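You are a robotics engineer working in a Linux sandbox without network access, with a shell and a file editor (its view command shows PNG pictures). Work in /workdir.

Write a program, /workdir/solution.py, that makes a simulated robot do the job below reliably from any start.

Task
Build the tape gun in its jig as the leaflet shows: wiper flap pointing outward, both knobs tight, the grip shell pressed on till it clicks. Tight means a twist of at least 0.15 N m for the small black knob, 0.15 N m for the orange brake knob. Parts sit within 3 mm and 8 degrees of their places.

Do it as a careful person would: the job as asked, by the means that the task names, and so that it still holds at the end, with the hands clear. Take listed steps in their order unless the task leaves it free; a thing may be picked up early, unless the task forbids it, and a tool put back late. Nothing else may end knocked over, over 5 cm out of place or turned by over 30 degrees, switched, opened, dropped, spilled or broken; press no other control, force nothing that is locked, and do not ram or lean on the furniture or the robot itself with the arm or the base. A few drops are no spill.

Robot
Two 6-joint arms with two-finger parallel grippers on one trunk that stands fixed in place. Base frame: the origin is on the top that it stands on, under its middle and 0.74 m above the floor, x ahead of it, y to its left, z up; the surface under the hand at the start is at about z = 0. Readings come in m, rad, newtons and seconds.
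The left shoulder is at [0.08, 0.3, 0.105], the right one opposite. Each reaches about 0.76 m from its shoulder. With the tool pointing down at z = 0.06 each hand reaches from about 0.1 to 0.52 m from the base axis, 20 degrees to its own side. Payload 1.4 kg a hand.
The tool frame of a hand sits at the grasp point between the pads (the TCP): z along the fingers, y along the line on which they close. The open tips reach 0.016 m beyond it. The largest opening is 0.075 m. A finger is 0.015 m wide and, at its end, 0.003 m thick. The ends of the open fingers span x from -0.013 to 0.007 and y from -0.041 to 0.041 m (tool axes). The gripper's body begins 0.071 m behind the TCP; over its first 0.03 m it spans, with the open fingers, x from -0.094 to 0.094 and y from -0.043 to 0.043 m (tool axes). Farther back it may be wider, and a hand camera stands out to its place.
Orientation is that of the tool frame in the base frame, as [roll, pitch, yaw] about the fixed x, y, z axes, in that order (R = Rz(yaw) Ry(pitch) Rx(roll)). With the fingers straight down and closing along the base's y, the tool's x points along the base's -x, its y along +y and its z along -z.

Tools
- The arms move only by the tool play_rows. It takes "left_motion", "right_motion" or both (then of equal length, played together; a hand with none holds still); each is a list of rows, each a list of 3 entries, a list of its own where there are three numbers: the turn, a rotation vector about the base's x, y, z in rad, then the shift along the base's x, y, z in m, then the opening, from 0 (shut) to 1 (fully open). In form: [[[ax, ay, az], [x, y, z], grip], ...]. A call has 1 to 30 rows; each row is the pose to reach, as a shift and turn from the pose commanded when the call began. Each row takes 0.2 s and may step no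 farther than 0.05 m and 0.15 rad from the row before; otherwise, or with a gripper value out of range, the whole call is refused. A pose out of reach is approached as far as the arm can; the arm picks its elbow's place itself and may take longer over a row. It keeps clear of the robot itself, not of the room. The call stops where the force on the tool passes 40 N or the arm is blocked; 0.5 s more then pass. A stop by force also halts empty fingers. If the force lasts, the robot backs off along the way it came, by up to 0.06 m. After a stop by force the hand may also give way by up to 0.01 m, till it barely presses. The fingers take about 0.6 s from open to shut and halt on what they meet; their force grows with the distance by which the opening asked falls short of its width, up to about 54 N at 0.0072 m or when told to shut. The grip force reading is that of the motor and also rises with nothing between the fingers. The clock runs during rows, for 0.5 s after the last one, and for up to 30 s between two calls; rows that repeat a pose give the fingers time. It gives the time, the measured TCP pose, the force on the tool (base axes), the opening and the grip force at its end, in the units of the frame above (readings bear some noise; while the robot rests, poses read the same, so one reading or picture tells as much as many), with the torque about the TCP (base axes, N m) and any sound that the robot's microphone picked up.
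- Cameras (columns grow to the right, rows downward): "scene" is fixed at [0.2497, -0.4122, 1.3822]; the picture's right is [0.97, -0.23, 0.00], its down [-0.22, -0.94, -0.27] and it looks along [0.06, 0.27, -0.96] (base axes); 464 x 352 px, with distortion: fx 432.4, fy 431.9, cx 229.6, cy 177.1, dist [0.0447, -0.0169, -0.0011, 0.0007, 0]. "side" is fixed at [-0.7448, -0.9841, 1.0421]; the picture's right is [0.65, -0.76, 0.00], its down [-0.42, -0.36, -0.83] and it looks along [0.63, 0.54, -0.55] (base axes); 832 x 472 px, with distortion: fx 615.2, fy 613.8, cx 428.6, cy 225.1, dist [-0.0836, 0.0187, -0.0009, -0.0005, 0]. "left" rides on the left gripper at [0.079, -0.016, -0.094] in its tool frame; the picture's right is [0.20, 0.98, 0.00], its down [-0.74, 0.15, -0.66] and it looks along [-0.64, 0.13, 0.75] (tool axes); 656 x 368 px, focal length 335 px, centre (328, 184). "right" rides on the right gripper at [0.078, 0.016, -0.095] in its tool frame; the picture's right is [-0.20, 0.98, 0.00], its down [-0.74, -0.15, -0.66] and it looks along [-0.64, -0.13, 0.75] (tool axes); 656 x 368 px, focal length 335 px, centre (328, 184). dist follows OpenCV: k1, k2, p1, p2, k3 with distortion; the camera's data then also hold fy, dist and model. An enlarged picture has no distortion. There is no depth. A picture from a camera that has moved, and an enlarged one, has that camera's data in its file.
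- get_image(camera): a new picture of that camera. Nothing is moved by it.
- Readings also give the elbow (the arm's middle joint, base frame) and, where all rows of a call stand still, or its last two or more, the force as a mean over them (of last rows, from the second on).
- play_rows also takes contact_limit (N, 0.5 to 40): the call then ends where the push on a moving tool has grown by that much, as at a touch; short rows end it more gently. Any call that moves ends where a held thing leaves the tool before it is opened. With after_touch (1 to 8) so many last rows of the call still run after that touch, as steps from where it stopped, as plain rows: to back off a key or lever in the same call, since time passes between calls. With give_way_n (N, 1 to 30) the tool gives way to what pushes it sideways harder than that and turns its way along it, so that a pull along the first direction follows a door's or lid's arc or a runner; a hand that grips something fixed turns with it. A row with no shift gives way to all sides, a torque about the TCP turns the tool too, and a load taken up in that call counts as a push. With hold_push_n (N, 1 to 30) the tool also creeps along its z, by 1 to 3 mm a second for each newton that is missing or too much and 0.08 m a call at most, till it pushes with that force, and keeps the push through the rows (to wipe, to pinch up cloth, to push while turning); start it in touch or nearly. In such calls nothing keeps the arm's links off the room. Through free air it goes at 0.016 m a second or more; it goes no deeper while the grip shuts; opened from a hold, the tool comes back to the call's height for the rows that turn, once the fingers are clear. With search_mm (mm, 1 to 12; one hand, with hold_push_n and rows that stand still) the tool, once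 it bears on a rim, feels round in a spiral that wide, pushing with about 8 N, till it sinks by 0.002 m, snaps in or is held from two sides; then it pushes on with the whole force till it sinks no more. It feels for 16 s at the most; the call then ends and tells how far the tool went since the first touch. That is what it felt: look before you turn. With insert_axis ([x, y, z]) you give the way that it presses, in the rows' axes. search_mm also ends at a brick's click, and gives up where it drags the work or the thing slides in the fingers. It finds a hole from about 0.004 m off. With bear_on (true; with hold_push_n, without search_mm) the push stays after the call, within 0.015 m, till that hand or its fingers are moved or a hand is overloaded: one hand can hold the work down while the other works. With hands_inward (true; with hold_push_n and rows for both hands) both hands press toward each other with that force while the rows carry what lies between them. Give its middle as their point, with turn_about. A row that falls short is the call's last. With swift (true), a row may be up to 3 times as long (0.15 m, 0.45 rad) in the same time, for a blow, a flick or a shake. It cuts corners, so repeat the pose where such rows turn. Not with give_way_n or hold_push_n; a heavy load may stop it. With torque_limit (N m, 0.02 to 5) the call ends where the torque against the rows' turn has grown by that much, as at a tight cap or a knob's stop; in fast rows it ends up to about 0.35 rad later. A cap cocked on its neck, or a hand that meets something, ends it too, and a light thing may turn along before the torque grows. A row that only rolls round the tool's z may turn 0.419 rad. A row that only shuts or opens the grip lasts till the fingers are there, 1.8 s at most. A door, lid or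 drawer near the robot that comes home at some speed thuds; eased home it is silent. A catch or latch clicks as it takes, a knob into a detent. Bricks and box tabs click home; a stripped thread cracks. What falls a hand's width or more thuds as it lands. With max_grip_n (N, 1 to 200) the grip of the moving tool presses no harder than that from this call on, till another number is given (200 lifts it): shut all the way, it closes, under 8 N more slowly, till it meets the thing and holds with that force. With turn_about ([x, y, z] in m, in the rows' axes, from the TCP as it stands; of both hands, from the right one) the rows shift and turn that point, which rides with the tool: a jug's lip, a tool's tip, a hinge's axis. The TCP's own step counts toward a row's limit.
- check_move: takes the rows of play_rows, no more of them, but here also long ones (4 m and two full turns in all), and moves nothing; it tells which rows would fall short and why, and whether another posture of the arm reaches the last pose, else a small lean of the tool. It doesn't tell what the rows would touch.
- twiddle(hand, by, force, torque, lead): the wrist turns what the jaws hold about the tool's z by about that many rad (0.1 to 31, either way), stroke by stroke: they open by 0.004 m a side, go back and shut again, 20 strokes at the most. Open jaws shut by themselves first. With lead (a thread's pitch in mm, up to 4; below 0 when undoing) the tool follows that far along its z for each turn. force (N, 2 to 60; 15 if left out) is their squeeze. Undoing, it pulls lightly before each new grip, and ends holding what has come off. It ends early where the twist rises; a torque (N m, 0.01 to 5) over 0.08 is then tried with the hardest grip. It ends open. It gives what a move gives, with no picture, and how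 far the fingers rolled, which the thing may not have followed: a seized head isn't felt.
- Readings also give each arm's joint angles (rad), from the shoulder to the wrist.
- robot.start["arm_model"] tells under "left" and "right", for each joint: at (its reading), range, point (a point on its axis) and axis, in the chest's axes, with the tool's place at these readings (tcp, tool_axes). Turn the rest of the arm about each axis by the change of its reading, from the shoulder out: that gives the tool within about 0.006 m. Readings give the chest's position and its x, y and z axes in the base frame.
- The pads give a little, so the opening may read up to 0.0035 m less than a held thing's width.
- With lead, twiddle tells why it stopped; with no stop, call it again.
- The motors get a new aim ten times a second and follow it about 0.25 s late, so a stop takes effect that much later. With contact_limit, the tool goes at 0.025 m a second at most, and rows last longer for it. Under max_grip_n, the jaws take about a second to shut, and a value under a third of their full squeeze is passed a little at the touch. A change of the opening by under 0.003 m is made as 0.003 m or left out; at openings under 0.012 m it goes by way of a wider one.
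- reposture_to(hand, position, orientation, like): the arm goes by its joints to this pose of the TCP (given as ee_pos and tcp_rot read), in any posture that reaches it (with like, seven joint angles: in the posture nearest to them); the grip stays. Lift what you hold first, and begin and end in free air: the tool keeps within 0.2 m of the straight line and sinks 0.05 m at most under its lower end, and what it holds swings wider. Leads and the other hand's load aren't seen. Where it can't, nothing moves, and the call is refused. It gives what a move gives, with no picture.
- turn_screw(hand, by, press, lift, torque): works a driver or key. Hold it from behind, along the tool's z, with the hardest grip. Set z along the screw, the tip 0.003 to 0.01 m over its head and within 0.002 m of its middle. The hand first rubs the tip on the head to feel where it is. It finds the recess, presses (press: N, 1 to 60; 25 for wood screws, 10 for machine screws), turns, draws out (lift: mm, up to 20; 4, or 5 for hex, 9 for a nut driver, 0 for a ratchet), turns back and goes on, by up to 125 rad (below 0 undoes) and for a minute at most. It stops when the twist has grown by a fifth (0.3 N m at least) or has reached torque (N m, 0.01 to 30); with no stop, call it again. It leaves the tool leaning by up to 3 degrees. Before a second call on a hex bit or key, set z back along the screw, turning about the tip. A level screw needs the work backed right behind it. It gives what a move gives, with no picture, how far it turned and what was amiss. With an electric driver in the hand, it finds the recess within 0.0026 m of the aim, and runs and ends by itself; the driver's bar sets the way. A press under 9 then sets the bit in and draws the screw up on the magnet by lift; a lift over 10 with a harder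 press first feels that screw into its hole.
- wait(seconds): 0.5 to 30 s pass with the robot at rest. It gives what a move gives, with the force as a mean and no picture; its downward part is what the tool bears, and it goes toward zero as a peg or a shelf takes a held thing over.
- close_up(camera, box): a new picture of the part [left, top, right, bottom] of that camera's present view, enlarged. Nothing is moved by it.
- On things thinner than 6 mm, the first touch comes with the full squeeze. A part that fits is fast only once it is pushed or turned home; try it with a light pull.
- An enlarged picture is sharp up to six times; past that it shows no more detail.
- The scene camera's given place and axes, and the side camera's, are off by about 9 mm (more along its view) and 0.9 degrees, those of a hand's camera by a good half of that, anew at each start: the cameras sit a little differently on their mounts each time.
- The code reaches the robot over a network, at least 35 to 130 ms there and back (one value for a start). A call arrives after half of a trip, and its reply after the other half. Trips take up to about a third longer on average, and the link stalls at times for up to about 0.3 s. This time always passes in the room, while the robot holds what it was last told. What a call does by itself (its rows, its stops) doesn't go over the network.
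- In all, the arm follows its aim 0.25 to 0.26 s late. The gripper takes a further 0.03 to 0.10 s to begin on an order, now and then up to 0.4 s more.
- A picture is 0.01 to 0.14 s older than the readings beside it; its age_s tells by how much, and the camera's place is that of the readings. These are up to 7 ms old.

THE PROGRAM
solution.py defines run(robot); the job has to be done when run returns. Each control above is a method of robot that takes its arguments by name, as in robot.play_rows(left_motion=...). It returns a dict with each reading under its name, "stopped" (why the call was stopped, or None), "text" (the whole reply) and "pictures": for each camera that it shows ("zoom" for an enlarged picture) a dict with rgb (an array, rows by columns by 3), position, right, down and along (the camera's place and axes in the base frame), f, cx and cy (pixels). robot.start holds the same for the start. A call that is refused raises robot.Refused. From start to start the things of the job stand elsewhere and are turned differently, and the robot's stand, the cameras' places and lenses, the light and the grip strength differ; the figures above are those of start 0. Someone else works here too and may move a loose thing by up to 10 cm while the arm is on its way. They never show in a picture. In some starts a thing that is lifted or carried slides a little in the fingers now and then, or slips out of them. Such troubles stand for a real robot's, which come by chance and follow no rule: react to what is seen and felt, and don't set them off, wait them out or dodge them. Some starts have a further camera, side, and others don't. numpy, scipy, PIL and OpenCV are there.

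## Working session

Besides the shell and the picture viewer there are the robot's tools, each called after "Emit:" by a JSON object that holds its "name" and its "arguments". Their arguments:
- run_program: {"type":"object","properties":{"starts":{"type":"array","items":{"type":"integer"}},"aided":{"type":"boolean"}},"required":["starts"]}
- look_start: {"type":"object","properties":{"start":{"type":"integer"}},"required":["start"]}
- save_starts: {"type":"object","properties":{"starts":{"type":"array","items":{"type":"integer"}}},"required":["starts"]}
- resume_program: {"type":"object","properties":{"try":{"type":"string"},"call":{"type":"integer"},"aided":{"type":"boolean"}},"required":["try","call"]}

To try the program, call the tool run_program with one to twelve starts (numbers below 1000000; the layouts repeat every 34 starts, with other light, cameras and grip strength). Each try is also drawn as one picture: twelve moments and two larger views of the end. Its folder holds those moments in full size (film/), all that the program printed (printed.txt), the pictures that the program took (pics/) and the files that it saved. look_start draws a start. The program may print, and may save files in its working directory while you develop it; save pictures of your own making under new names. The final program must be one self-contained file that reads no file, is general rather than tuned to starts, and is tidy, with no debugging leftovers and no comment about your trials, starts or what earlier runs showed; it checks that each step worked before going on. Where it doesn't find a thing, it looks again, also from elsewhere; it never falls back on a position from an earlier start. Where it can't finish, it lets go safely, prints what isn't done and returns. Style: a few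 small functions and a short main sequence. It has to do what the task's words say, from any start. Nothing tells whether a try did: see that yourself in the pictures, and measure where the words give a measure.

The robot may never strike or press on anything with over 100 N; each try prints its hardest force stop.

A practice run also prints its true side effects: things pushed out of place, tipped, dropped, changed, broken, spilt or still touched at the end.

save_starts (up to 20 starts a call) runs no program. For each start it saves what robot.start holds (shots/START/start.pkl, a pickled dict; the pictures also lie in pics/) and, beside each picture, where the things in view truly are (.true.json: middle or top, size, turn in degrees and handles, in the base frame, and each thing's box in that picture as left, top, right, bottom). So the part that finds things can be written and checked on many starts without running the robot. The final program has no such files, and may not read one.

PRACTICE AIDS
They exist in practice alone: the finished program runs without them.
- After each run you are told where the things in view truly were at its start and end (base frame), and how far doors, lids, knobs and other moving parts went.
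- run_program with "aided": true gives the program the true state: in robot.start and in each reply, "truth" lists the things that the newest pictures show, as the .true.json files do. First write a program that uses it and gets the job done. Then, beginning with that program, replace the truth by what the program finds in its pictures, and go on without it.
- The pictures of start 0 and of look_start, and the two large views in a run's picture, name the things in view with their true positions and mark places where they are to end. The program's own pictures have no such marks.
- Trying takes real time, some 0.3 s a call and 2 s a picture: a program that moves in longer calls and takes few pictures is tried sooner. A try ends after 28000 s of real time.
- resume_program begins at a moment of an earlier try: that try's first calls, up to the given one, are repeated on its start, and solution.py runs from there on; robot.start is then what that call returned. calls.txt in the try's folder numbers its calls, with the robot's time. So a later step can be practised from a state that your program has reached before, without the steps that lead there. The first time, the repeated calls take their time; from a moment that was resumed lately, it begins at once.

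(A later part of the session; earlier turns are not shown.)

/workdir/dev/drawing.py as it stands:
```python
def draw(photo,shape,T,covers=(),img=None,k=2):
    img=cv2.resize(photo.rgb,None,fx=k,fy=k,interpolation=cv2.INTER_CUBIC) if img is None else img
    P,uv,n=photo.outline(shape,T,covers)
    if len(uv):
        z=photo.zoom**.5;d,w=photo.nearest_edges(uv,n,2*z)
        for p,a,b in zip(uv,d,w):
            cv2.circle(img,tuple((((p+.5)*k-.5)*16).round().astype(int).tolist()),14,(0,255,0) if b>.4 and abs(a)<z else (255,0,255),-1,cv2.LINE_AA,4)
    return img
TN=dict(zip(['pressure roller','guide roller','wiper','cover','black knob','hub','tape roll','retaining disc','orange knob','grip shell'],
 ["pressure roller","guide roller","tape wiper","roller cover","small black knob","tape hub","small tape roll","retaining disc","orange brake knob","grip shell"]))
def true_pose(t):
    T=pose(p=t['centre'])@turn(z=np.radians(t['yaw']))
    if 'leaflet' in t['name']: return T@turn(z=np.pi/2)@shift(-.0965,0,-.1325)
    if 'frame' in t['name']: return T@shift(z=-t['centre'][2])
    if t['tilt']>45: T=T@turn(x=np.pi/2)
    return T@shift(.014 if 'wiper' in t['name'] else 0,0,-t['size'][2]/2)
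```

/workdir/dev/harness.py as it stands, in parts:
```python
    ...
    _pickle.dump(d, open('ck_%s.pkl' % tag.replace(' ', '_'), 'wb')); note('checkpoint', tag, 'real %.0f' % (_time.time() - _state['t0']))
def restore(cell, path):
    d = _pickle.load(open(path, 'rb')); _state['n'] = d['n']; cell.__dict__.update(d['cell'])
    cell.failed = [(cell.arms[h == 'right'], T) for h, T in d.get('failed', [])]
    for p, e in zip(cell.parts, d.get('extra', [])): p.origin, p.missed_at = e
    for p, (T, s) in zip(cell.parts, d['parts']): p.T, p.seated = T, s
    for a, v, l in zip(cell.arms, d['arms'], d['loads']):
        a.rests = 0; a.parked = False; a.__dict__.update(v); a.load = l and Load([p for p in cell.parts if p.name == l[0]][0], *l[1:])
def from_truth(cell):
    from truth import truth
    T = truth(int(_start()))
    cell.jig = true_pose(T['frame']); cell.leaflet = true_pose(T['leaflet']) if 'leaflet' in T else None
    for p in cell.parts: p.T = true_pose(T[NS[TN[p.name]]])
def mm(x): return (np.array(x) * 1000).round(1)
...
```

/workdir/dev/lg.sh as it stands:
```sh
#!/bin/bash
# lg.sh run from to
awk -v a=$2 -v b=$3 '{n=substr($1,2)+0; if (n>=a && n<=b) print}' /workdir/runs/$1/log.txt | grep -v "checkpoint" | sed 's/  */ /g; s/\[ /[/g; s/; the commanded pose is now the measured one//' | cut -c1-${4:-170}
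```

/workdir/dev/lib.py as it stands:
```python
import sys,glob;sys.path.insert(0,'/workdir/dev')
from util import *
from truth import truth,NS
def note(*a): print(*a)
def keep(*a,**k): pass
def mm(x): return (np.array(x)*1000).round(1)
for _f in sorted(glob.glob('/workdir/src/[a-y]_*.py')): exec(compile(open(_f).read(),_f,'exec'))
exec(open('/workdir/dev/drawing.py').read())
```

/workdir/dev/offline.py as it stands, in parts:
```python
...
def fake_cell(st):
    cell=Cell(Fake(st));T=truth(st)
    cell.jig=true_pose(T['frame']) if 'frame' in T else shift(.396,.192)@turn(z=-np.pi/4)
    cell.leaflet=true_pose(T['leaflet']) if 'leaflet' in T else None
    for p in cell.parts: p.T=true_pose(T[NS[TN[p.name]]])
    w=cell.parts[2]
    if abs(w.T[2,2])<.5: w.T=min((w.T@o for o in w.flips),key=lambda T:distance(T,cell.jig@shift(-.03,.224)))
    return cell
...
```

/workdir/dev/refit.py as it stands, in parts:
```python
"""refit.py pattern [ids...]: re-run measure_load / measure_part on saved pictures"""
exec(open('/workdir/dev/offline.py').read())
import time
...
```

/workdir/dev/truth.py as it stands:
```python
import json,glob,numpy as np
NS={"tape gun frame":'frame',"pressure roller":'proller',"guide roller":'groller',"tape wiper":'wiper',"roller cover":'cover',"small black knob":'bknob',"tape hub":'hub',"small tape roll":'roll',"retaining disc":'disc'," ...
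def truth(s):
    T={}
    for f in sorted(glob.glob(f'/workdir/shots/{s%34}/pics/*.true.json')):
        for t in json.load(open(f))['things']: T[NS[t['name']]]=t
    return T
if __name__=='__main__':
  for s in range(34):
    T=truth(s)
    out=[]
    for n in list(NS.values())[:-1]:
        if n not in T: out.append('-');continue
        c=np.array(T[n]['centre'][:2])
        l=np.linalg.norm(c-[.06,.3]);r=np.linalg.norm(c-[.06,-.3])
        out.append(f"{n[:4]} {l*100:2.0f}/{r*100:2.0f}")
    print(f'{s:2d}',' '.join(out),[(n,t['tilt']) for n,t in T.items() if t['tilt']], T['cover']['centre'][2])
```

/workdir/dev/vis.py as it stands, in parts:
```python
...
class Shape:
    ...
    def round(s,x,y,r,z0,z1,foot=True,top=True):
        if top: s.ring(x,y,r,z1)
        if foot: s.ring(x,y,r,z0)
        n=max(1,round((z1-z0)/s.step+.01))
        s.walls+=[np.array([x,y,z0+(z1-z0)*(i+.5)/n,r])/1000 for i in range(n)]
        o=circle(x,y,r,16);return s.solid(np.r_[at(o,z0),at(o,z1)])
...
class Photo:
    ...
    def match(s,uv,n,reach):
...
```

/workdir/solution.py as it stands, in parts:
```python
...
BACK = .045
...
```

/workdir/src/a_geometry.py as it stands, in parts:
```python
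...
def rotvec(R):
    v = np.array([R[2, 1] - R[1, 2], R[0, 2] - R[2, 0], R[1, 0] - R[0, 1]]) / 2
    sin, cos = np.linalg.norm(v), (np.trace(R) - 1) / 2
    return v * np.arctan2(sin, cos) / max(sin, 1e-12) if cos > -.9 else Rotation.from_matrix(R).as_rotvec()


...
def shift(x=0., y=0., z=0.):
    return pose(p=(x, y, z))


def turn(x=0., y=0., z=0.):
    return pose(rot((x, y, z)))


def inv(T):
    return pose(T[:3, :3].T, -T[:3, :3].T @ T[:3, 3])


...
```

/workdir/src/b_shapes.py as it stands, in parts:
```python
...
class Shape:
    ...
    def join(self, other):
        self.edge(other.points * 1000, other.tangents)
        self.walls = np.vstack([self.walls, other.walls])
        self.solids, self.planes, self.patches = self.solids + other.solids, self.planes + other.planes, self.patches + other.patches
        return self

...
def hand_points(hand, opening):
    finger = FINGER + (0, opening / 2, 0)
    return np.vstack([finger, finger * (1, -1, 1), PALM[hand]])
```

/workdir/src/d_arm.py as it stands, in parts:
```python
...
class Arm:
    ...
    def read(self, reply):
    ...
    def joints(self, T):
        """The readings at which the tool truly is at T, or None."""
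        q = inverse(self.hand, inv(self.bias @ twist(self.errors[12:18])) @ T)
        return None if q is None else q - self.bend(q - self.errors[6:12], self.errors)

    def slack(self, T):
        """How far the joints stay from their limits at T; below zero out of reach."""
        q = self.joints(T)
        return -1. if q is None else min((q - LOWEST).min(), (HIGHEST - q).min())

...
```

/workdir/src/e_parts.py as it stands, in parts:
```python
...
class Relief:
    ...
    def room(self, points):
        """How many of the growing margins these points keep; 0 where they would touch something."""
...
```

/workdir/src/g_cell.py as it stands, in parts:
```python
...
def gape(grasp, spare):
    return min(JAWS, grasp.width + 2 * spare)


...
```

View /workdir/view/a.png

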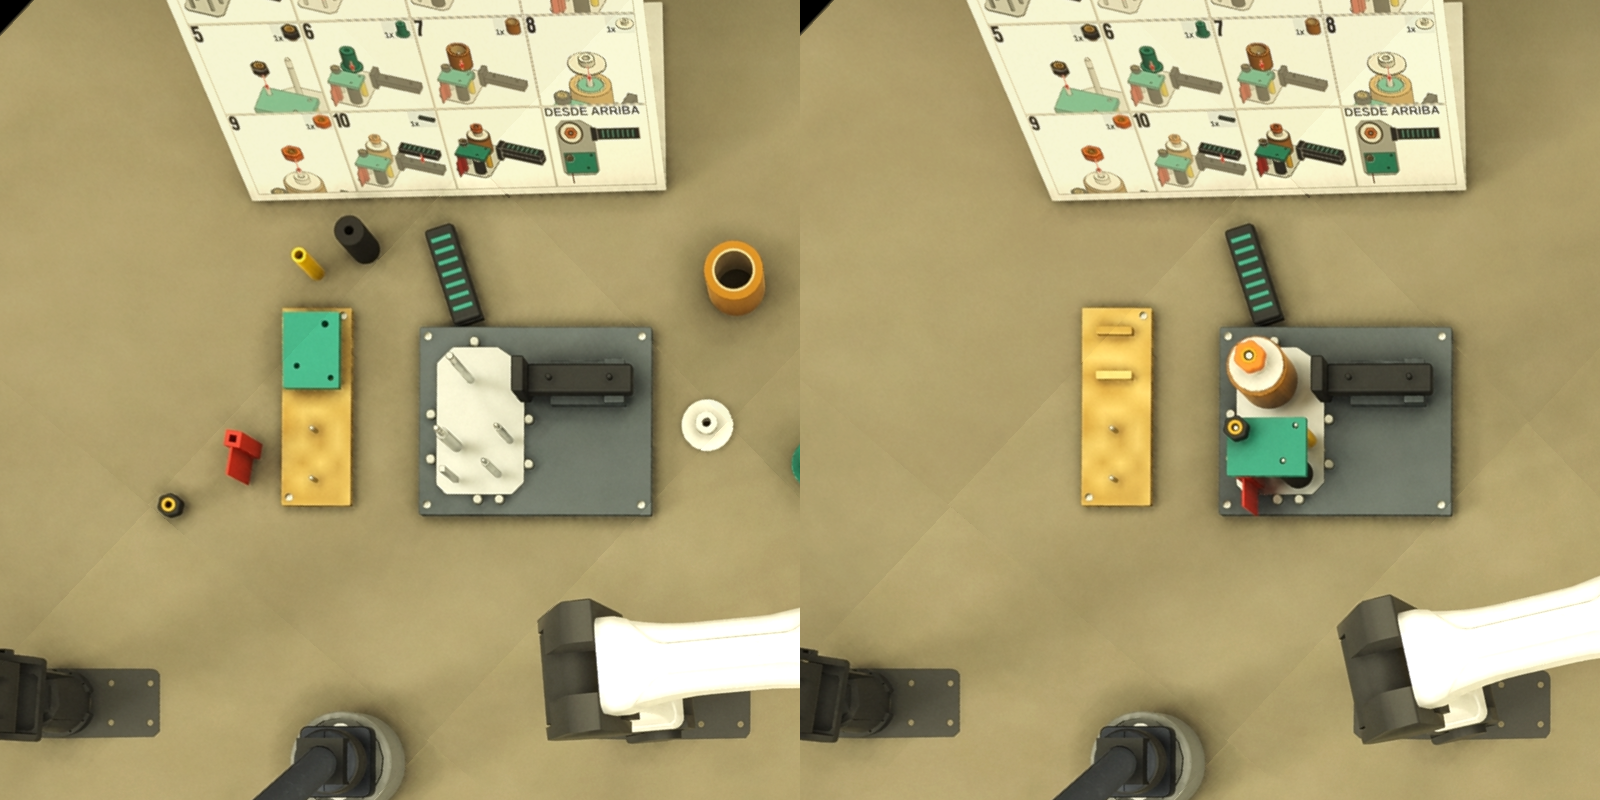

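```bash
cd /workdir && cat > /tmp/a.py <<'E'
exec(open('/workdir/dev/offline.py').read())
exec(open('/workdir/dev/harness.py').read().split("def restore")[1].split("def from_truth")[0].join(["def restore",""]).replace('_pickle','pickle').replace("_state['n'] = d['n'];",""))
cell=fake_cell(17);restore(cell,'runs/030_start119/ck_done_orange_knob.pkl')
part=cell.parts[-1];print(part.T[:3,3],rotvec(part.T[:3,:3]),inv(cell.jig)@cell.leaflet)
def table():
  relief=cell.relief(part)
  for arm in cell.arms:
    for g in part.holds:
      for lean in g.leans:
        for spin in part.turns:
            leaning = g.T @ shift(z=.012 - abs(lean) * g.width * .6) @ turn(x=lean) @ shift(z=-.012)
            T=part.T@spin@leaning
            s=arm.slack(T)
            if s>-.05 and T[2,2]<-.48:
                placed=arm.placed(T,hand_points(arm.hand,gape(g,.007)))
                r=min(relief.room(placed - T[:3, 2] * back) for back in (0, BACK / 2, BACK))
                if r: print(arm.hand,mm(g.T[:3,3]),T[:3,2].round(2),'lean %.2f slack %.2f %.2f %.2f room %d'%(lean,s,arm.slack(T @ shift(z=-BACK)),arm.slack(shift(z=.012)@T),r),arm.joints(T).round(2))
table();print('bare')
for p in cell.parts[5:9]: p.T=None
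table()
E
python3 /tmp/a.py | cut -c1-170 | head -60
```

```text
[ 0.4719 -0.1062 -0.    ] [0.     0.     1.8806] [[ 0.9994 -0.035   0.      0.2282]
 [ 0.035   0.9994  0.      0.083 ]
 [ 0.      0.      1.      0.    ]
 [ 0.      0.      0.      1.    ]]
right [  0. -22.  18.] [-0. -0. -1.] lean 0.00 slack 0.07 -1.00 -1.00 room 2 [ 0.42  1.07 -0.93 -0.1   0.04 -0.12]
right [  0. -22.  18.] [-0.06  0.2  -0.98] lean -0.21 slack 0.10 -1.00 0.04 room 3 [ 0.34  1.04 -0.88 -0.14  0.24 -0.05]
right [ -0.  -23.6  17.9] [ 0.1   0.25 -0.96] lean -0.21 slack 0.48 0.34 0.44 room 1 [ 0.34  0.77 -0.4  -0.52  0.24 -0.05]
bare
left [ 0.  23.6 17.9] [ 0.23 -0.15 -0.96] lean -0.21 slack 0.10 0.10 0.10 room 1 [-0.89  1.02 -0.8  -0.47  0.11 -1.96]
right [-0.  -1.6 17.9] [ 0.17  0.05 -0.98] lean 0.00 slack 0.37 0.22 0.32 room 1 [ 0.42  0.91 -0.64 -0.41  0.02 -0.12]
right [-0.  -1.6 17.9] [ 0.23 -0.15 -0.96] lean 0.21 slack 0.29 0.10 0.23 room 1 [ 0.49  0.96 -0.74 -0.32 -0.2  -0.2 ]
right [-0.  -1.6 17.9] [ 0.1   0.25 -0.96] lean -0.21 slack 0.39 0.24 0.35 room 1 [ 0.34  0.89 -0.61 -0.43  0.24 -0.05]
right [-0.  20.4 17.9] [ 0.17  0.05 -0.98] lean 0.00 slack 0.22 -1.00 -1.00 room 2 [ 0.41  1.08 -0.96 -0.26  0.02 -0.12]
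right [-0.  20.4 17.9] [ 0.1   0.25 -0.96] lean -0.21 slack 0.26 -1.00 0.19 room 2 [ 0.34  1.05 -0.9  -0.29  0.24 -0.04]
right [-0.  18.9 17.5] [ 0.33  0.1  -0.94] lean 0.00 slack 0.65 0.55 0.61 room 2 [ 0.42  0.79 -0.42 -0.69 -0.   -0.12]
right [  0. -22.  18.] [-0. -0. -1.] lean 0.00 slack 0.07 -1.00 -1.00 room 2 [ 0.42  1.07 -0.93 -0.1   0.04 -0.12]
right [  0. -22.  18.] [-0.06  0.2  -0.98] lean -0.21 slack 0.10 -1.00 0.04 room 3 [ 0.34  1.04 -0.88 -0.14  0.24 -0.05]
right [ -0.  -23.6  17.9] [ 0.17  0.05 -0.98] lean 0.00 slack 0.46 0.32 0.42 room 1 [ 0.42  0.79 -0.43 -0.5   0.02 -0.12]
right [ -0.  -23.6  17.9] [ 0.23 -0.15 -0.96] lean 0.21 slack 0.39 0.23 0.34 room 2 [ 0.5   0.83 -0.51 -0.42 -0.2  -0.21]
right [ -0.  -23.6  17.9] [ 0.1   0.25 -0.96] lean -0.21 slack 0.48 0.34 0.44 room 2 [ 0.34  0.77 -0.4  -0.52  0.24 -0.05]
right [ -0.  -25.1  17.5] [ 0.26  0.3  -0.92] lean -0.21 slack 0.80 0.68 0.76 room 2 [ 0.35  0.59 -0.08 -0.83  0.23 -0.05]
```

```bash
cd /workdir && cat > dev/ins.py <<'E'
"""ins.py pattern: how the insertions went"""
import sys,glob,re,collections
stat=collections.defaultdict(list)
for run in sorted(glob.glob('/workdir/runs/'+sys.argv[1])):
    part=None;s=''
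    for l in open(run+'/log.txt'):
        m=re.match(r'\[\d+\] ([a-z ]+) (left|right) cost',l)
        if m: part=m[1]
        w=l.split()
        if len(w)<2: continue
        if w[1]=='off': off=[float(x) for x in re.findall(r'-?\d+\.\d*',l)[:2]];s+='a'
        if w[1]=='in': s+='(%.1f)I'%((off[0]**2+off[1]**2)**.5)
        if w[1]=='down': s+='d' if w[2]=='0' else 'W'
        if w[1]=='peck': s+='P'
        if w[1]=='placed' or w[1]=='TROUBLE':
            if s: stat[part].append(run.split('start')[1]+':'+s+('!' if w[1]=='TROUBLE' else ''))
            s=''
for p,v in stat.items(): print(p,' '.join(v))
E
python3 dev/ins.py '030_*'; dev/lg.sh 030_start118 200 420 | grep -v "fit \|found" | sed -n 1,50p
```

```text
pressure roller 105:aaaa(1.0)Iddd 106:aa(0.8)Idddd 108:aa(1.1)Idddd 111:aa(0.4)IdWWaa(0.4)IdWWddd 114:aaa(0.4)Idddd 115:aa(0.5)Idddd 118:aa(0.6)IdWddd 119:aaaa(0.3)Idddd 122:aaa(0.9)Idddd 125:aaa(0.3)Idddd 133:aaa(0.8)IdWWaa(0.7)Idddd
guide roller 105:aa(0.1)Iddd 106:aaa(0.4)Idddd 108:aa(0.9)Idddd 111:aaa(0.2)Iddd 114:aa(0.5)Idddd 115:aa(1.1)Iddd 118:aa(0.9)Idddd 119:aa(0.3)Idddd 122:aaa(0.9)Idddd 125:aaa(0.8)Idddd 133:aaa(1.2)Idddd
wiper 105:aa(0.2)Iddd 106:aa(1.0)Iddd 108:aaa(0.9)Iddd 111:aa(0.8)Iddd 114:aaa(0.4)Iddd 115:aaa(0.8)Iddd 118:aaaa(0.9)IdWWaaa(0.9)IdWWaa(0.6)IdWWaa(1.1)IdWW! 118:aa(0.4)Iddd 119:aa(0.9)Iddd 122:aa(0.7)Iddd 125:aa(0.1)Iddd 133:aa(0.8)Iddd
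cover 105:aaa(0.5)Id 106:aa(0.6)Id 108:aa(0.9)Id 111:aaa(0.4)Id 114:aaaa(1.1)Id 115:aa(0.6)Id 118:aa(0.1)Id 119:aa(0.6)Id 122:aa(0.8)IdWWaaa(0.4)Id 125:aa(0.7)Id 133:aa(0.6)Id
black knob 105:aaa(0.9)I 106:aa(1.1)I 108:aa(1.2)I 111:aa(0.4)I 114:aaa(0.7)I 115:aa(0.5)I 118:aaaa(2.1)I 119:aa(0.6)I 122:aa(0.5)I 125:aa(1.0)I 133:aa(0.7)I
hub 105:aaa(0.7)Iddddd 106:aa(0.8)Iddddd 108:aa(0.2)Iddddd 111:aaa(1.1)Iddddd 114:aa(0.7)Iddddd 115:aa(0.4)Idddd 118:aa(1.1)Idddddd 119:aa(0.9)Iddddd 122:aa(0.4)Iddddd 125:aa(0.4)Iddddd 133:aaa(1.0)IdWWaaaa(2.0)Iddddd
tape roll 105:aaa(0.7)Iddddd 106:aaaa(1.0)Idddd 108:aa(0.6)Idddd 111:aa(0.9)Iddddd 114:aaaa(0.7)Idddd 115:aa(1.0)Idddd 118:aa(0.8)Iddddd 119:aaaa(1.7)IddWddd 122:aaaa(0.6)IdddddddWWaa(0.8)IddddddWWaa(0.9)IddddddWW 125:aaa(1.1)IdddddWWaa(0.4)IdddddWWaa(0.4)IdddddWWaa(0.4)IdddddWW! 133:aaaa(1.4)Idddd
retaining disc 105:aa(0.6)Id 106:aaaa(1.8)IdWd 108:aa(0.3)Id 111:aa(0.9)Id 114:aaa(0.5)Id 115:aa(1.1)Id 118:aa(0.3)Id 119:aa(0.8)Id 122:aa(0.4)Id 133:aa(1.0)Idd
orange knob 105:aa(0.6)I 106:aaa(0.6)I 108:aaa(1.1)IdWWaa(0.7)I 111:aa(0.5)I 114:aa(1.1)I 115:aa(0.4)I 118:aaa(0.9)I 119:aa(0.6)I 122:aa(0.9)I 133:aaa(0.7)I
grip shell 105:aa(0.3)I 106:aa(0.8)IdWWaaaa(4.5)Iaaaa(1.6)I 108:aa(0.5)I 111:aaa(0.8)I 114:aaaa(0.2)I 115:aaaa(0.2)I 118:aaaa(0.3)I 122:aa(0.3)I 133:aa(0.5)IdWW
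[203] shut 42.9 [-1.1 0.3 -0.5 1.9 -2.7 0.5] [0.5 1. -0.4]
[210] put [0.9 -0.1 -0.3 7.6 16.2 -7.7] [-0.1 -0.3 0.2]
[215] stopped: stopped in row 2 (right hand): the arm was blocked (arm near the robot's body)
[215] travel lack 1
[227] wiper right cost 0.9 [0.0182 0.1727 -0.9848] [0.1736 -0.0013 -0.9848]
[237] shut 15.3 [-0.8 -0.9 -0.3 4.4 -5.9 5.4] [0.2 -0.6 0.1]
[241] off [-1.9 2. ] tool [0.7 2.3 -5.2 9.3 11.1 -6.5]
[244] off [2.5 0.9] tool [-2.4 1. 1. 2. 4.2 -1.4]
[247] off [-1.5 0.8] tool [1.2 0.8 -1.6 -0.1 1.8 0.8]
[250] off [0.5 0.7] tool [-0.4 0.7 0.3 0.4 -3.9 3.2]
[251] in [0.3 0.8 51.3] [-0.1 -0.6 4.6]
[252] down 0 [0.5 1.6 51.1] [-1.3 -0.6 7.7]
[253] down 0.0045 [2.1 1.4 51.2] [-1.8 -1.5 3.4]
[254] down 0.006 [1.8 1.6 51.1] [-1.6 -1.1 3.3]
[257] off [2.2 2.4] tool [-2.3 2.1 -2.2 -11.8 -11.1 1. ]
[260] off [-0.4 1.4] tool [0.7 1.5 0.6 2.9 -5.3 -2.3]
[263] off [0.5 0.7] tool [-0.6 0.6 -0.3 -2.3 1.2 -0.7]
[264] in [0.5 0.9 51.8] [-0.9 -0.9 4.3]
[265] down 0 [0.5 1. 51.3] [-1.5 -1.6 6.3]
[266] down 0.0045 [1.9 1.4 52. ] [1.2 1. 4.7]
[267] down 0.006 [2. 1.4 51.3] [-0.3 -0.6 3.6]
[270] off [-0.3 2.8] tool [0. 2.2 -3.4 -18.1 -11.9 1.4]
[273] off [0.4 0.5] tool [-0.3 0.6 0.3 1.5 -1.1 -1.7]
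[274] in [1.1 1.1 51.2] [-1. -1. 3.]
[275] down 0 [1.1 1.6 51.1] [-1.1 -1.1 6.6]
[276] down 0.0045 [5.3 1.7 51.8] [-0.4 -0.9 2.7]
[277] down 0.006 [4. 1.9 52.3] [2.1 1.4 6.2]
[280] off [8.9 1.9] tool [-8.5 1.5 -1.4 -12.7 -26.2 4.1]
[283] off [0.9 0.6] tool [-0.9 0.6 0.1 -0.7 0.7 0.5]
[284] in [0.1 -0.7 51.3] [-2.3 -2. 3. ]
[285] down 0 [0.3 0. 51.1] [-0.6 -0.7 9.2]
[286] down 0.0045 [2.3 1.1 51.5] [-0.1 -0.7 5.1]
[287] down 0.006 [3.2 1. 51.4] [0.1 -0.7 3. ]
[288] TROUBLE the wiper does not go on
[293] put [-1.4 -1.2 -0.5 4.6 -12.6 -5.2] [-0.5 -0.6 0.3]
[308] wiper right cost 1.6 [0.0499 0.5062 -0.861 ] [0.5 -0.0038 -0.866 ]
[318] shut 15.3 [0.9 -0.5 0.3 1.1 3.3 5.2] [0.3 0. -0.3]
[322] off [-2. 0.8] tool [-2.5 0.8 -7.3 -1.4 13.8 -2. ]
[325] off [-0.4 -0. ] tool [0.6 0.1 -0.2 3.2 -7.4 -5.8]
[326] in [-0.3 -0.5 43.5] [-1.9 -3.5 -1.6]
[327] down 0 [1.5 -1.1 28.3] [1.8 1.7 0.3]
[328] down 0 [0.5 -0.4 13.2] [-0.7 -1. 0.1]
[329] down 0 [0.5 -0.4 0.2] [0.2 -0.5 0. ]
[334] placed [1.9 -0.1 3.8] 
[346] cover right cost 1.9 [0.3383 0.0501 -0.9397] [0.0026 0.342 -0.9397]
[356] shut 55.1 [1.2 1. -0.8 -2. -2.3 1.5] [0.9 0.8 0.7]
[360] off [0.3 -0.3] tool [-1.5 -0.2 -4.5 2.8 9.1 4.2]
[363] off [-0.1 -0.1] tool [0.5 0. 1. -4.8 3.8 4.6]
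[364] in [-0.5 0.3 15.5] [2.3 0.1 0.5]
[365] down 0 [0.4 -0.6 0.3] [2.9 2.3 0.1]
```

```bash
cd /workdir && for s in 133 106; do n=$(grep "grip shell .* cost" runs/030_start$s/log.txt | head -1 | sed 's/\[\([0-9]*\)\].*/\1/'); dev/lg.sh 030_start$s $n 2000 150 | grep -v "jig share"; echo; done
```

```text
[626] grip shell right cost 4.2 [0.06 0.3893 -0.9192] [-0.0005 0.342 -0.9397]
[631] fit 115 grip shell share 0.89 n 700 d [-1.1 0.7 1.6] z [-18.3 5.8 999.8]
[636] shut 29.7 [-1.3 -0.3 -2.3 3.3 -2.6 -1.2] [0.8 0.7 0.8]
[640] fit 116 held share 0.56 n 583 d [3.1 2.4 4.9 62.3 10.1 -44.7]
[640] off [-1.6 0.4] tool [-1.3 3.5 -1.8 66.4 9.2 -43.9]
[643] fit 118 held share 0.59 n 582 d [0. 0.2 -0. 3.3 1.3 -9.8]
[643] off [-0.3 0.4] tool [-0.6 0.4 -0.5 -0.7 -0.3 -9. ]
[644] in [0.6 -0.8 4. ] [-1.3 -1.6 3. ]
[645] down 0 [1.6 -1.4 4.3] [0.4 -0.5 5.4]
[646] down 0.0045 [0.9 -0.8 3.6] [-0.6 0.2 4.6]
[647] down 0.006 [0.7 -1.3 3.7] [-1. -1.4 4.8]
[652] fit 121 grip shell share 0.67 n 620 d [3.3 13.9 3.4] z [4.2 -88. 996.1]
[652] placed [14.3 4.4 102.5] 
[656] fit 123 grip shell share 0.72 n 697 d [2.2 0.9 3.2] z [8.1 -77.4 997. ]
[656] placed [2.3 4.2 92.9] 
[656] TROUBLE the grip shell does not sit on its post
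[673] fit 125 grip shell share 0.74 n 697 d [2.4 1. 2.9] z [8.1 -78.3 996.9]
[673] placed [2.6 3.9 93.4] 
[691] stopped: stopped in row 3 (right hand): the force on the tool passed its limit at 41 N (the readings are from after the stop)
[691] pressed 65.0 [5. -0.9 -5.5 3.9 -47.8 -2.9] [-0.8 0.4 1.6]
[710] pressed 65.0 [-1.4 -1. 8.2 -6.8 -65.1 5. ] [-5.6 0. 36.3]
[729] pressed 65.0 [2.9 -0.8 7. 2.5 -49.1 1.7] [-6. -0.7 38.1]
[730] TROUBLE the grip shell does not click
[745] heard snap
[745] pressed 40.0 [1.4 -0.2 2. -2.2 -48.2 0.5] [-2.8 0. 24.3]

[584] grip shell right cost 3.4 [0.189 -0.0867 -0.9781] [-0. -0. -1.]
[589] fit 102 grip shell share 0.82 n 666 d [0.1 -4. 2.4] z [12.2 4.6 999.9]
[594] shut 29.9 [-0.8 -0.8 -1.3 1.2 -1.8 -1. ] [1.4 -0.3 0.1]
[598] fit 103 held share 0.46 n 610 d [4.3 1.8 1.9 -12.2 31.8 12.9]
[598] off [-3.4 -4.3] tool [3.4 3.2 -7.1 -7. 33.9 10.7]
[601] fit 105 held share 0.45 n 610 d [-0.1 0. -0. 4.3 -0.1 0.3]
[601] off [-0.6 -0.6] tool [0.5 0.7 -1.7 5.5 4.9 0.8]
[602] in [0.6 -3.6 5.7] [1. 0.7 7.1]
[603] down 0 [0.2 -3.3 4.8] [-0.8 0.1 4.9]
[604] down 0.0045 [0.4 -3.2 5.6] [1.8 0.2 3.9]
[605] down 0.006 [0.2 -3.1 5.6] [-1.8 -0.2 3.7]
[608] fit 107 held share 0.48 n 609 d [0.7 0.3 -1.6 -7.2 54.2 9. ]
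[608] off [-0.5 -2.9] tool [1. 0.5 -5.8 7. 74.8 7.9]
[611] fit 109 held share 0.51 n 605 d [0.7 0.1 -0.7 -5.6 16.8 3.7]
[611] off [-0.4 -3.5] tool [2.7 0.3 -2.1 -3.3 33. 3.3]
[614] fit 111 held share 0.51 n 605 d [0.4 0.2 -0.6 -5.2 18. 2.5]
[614] off [-0.4 -4.1] tool [3.2 0.3 -2.8 -2.2 35.7 4.3]
[617] fit 113 held share 0.54 n 578 d [0.4 0.1 -0.3 -4.6 42.4 -1.1]
[617] off [-0.2 -4.5] tool [3.2 0.2 -2. -4.1 62.7 5.9]
[619] in [-1.9 -5.8 7.2] [-1.6 -3.6 7.7]
[622] fit 115 held share 0.60 n 588 d [-1.1 -0.4 1.6 9.7 42. -8.8]
[622] off [-1.9 -5.4] tool [4. 2.3 -1.7 19.4 65.4 -4.3]
[625] fit 117 held share 0.73 n 556 d [6.9 -2.5 4.7 -40. -28.8 -10.3]
[625] off [1.4 -9.8] tool [10.8 -1.8 3.1 -34.1 -10.2 -6.1]
[628] fit 119 held share 0.82 n 567 d [-11. -0.1 1.2 -25.3 13. 5.6]
[628] off [-0.4 0.7] tool [-1.6 -0. 1.8 -23.9 54.1 11.5]
[631] fit 121 held share 0.81 n 568 d [0. -0. 0.1 3.7 1.1 -0.4]
[631] off [-1.1 1.1] tool [-0.6 1.3 2.8 -1.6 3.5 1.8]
[633] in [-0.5 -0.9 0.9] [-2.1 -2.2 1.8]
[638] fit 124 grip shell share 0.86 n 621 d [0. -0.4 0.7] z [11.3 -2.2 999.9]
[638] placed [0.4 1.7 14.5] 
[649] heard snap
[649] pressed 30.0 [-0.5 1.9 1.6 -10.1 -33.2 -1.5] [-0.3 0. 16.9]
```

```bash
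cd /workdir && grep -B6 -A4 "slipped" runs/0*/log.txt | grep -v "fit .* jig\|checkpoint" | sed 's/runs.//; s/log.txt//; s/  */ /g' | cut -c1-170 | head -60; grep -h "placed" runs/030_*/log.txt | sed 's/.*\[//; s/\]//' | awk '{print $3}' | sort -n | awk '{a[NR]=$1} END {print a[int(NR*.5)], a[int(NR*.7)], a[int(NR*.75)], NR}'
```

```text
029_start85/-[74] pressure roller left cost 1.4 [ 0.433 -0.25 -0.866] [ 0.3241 -0.3807 -0.866 ]
029_start85/-[79] fit 21 pressure roller share 0.88 n 546 d [-0.3 -2. -1.5] z [-14.5 0.2 999.9]
029_start85/-[84] shut 27.3 [-1.2 1.9 -1.6 -4.4 -1.7 1.4] [ 0.6 -0.1 0.4]
029_start85/-[86] stopped: stopped in row 5 (left hand): the held thing left the tool; the commanded pose is now the measured one
029_start85/:[86] TROUBLE the pressure roller slipped out of the fingers
029_start85/-[98] found pressure roller 0.67 [ 477.6 -377.1 -0. ] 1.0
029_start85/-[98] TROUBLE no grasp takes the pressure roller to its place
029_start85/-[108] TROUBLE no grasp takes the pressure roller to its place
029_start85/-[118] TROUBLE no grasp takes the pressure roller to its place
--
030_start115/-[167] fit 38 held share 0.75 n 237 d [-0.4 0. 0.5 0.1 0.1 -1.1]
030_start115/-[169] put [-0.1 0.6 -0.8 -3.3 -2.4 0.9] [-0.8 0.5 3.8]
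030_start115/-[186] wiper right cost 5.1 relay [-0.5845 0.2662 -0.7664] [-0.6634 0.383 -0.6428]
030_start115/-[191] fit 39 wiper share 0.69 n 430 d [-0.5 2.7 0.8] z [ 878.2 -478.4 2.6]
030_start115/-[196] shut 43.0 [ 0.2 -0.1 -0.4 -1. 2.4 -1.1] [-1.1 -0.8 0.2]
030_start115/-[199] stopped: stopped in row 12 (right hand): the held thing left the tool; the commanded pose is now the measured one
030_start115/:[199] TROUBLE the wiper slipped out of the fingers
030_start115/-[212] found wiper 0.82 [ 220.4 -150.7 7.9] 0.0
030_start115/-[217] fit 41 wiper share 0.82 n 345 d [0.4 1. 0.7] z [ 930.2 -366.9 -3.2]
030_start115/-[217] wiper right cost 5.6 relay [-0.5984 0.2414 -0.764 ] [ 0.7618 0.0801 -0.6428]
5.4 8.2 10. 109
```

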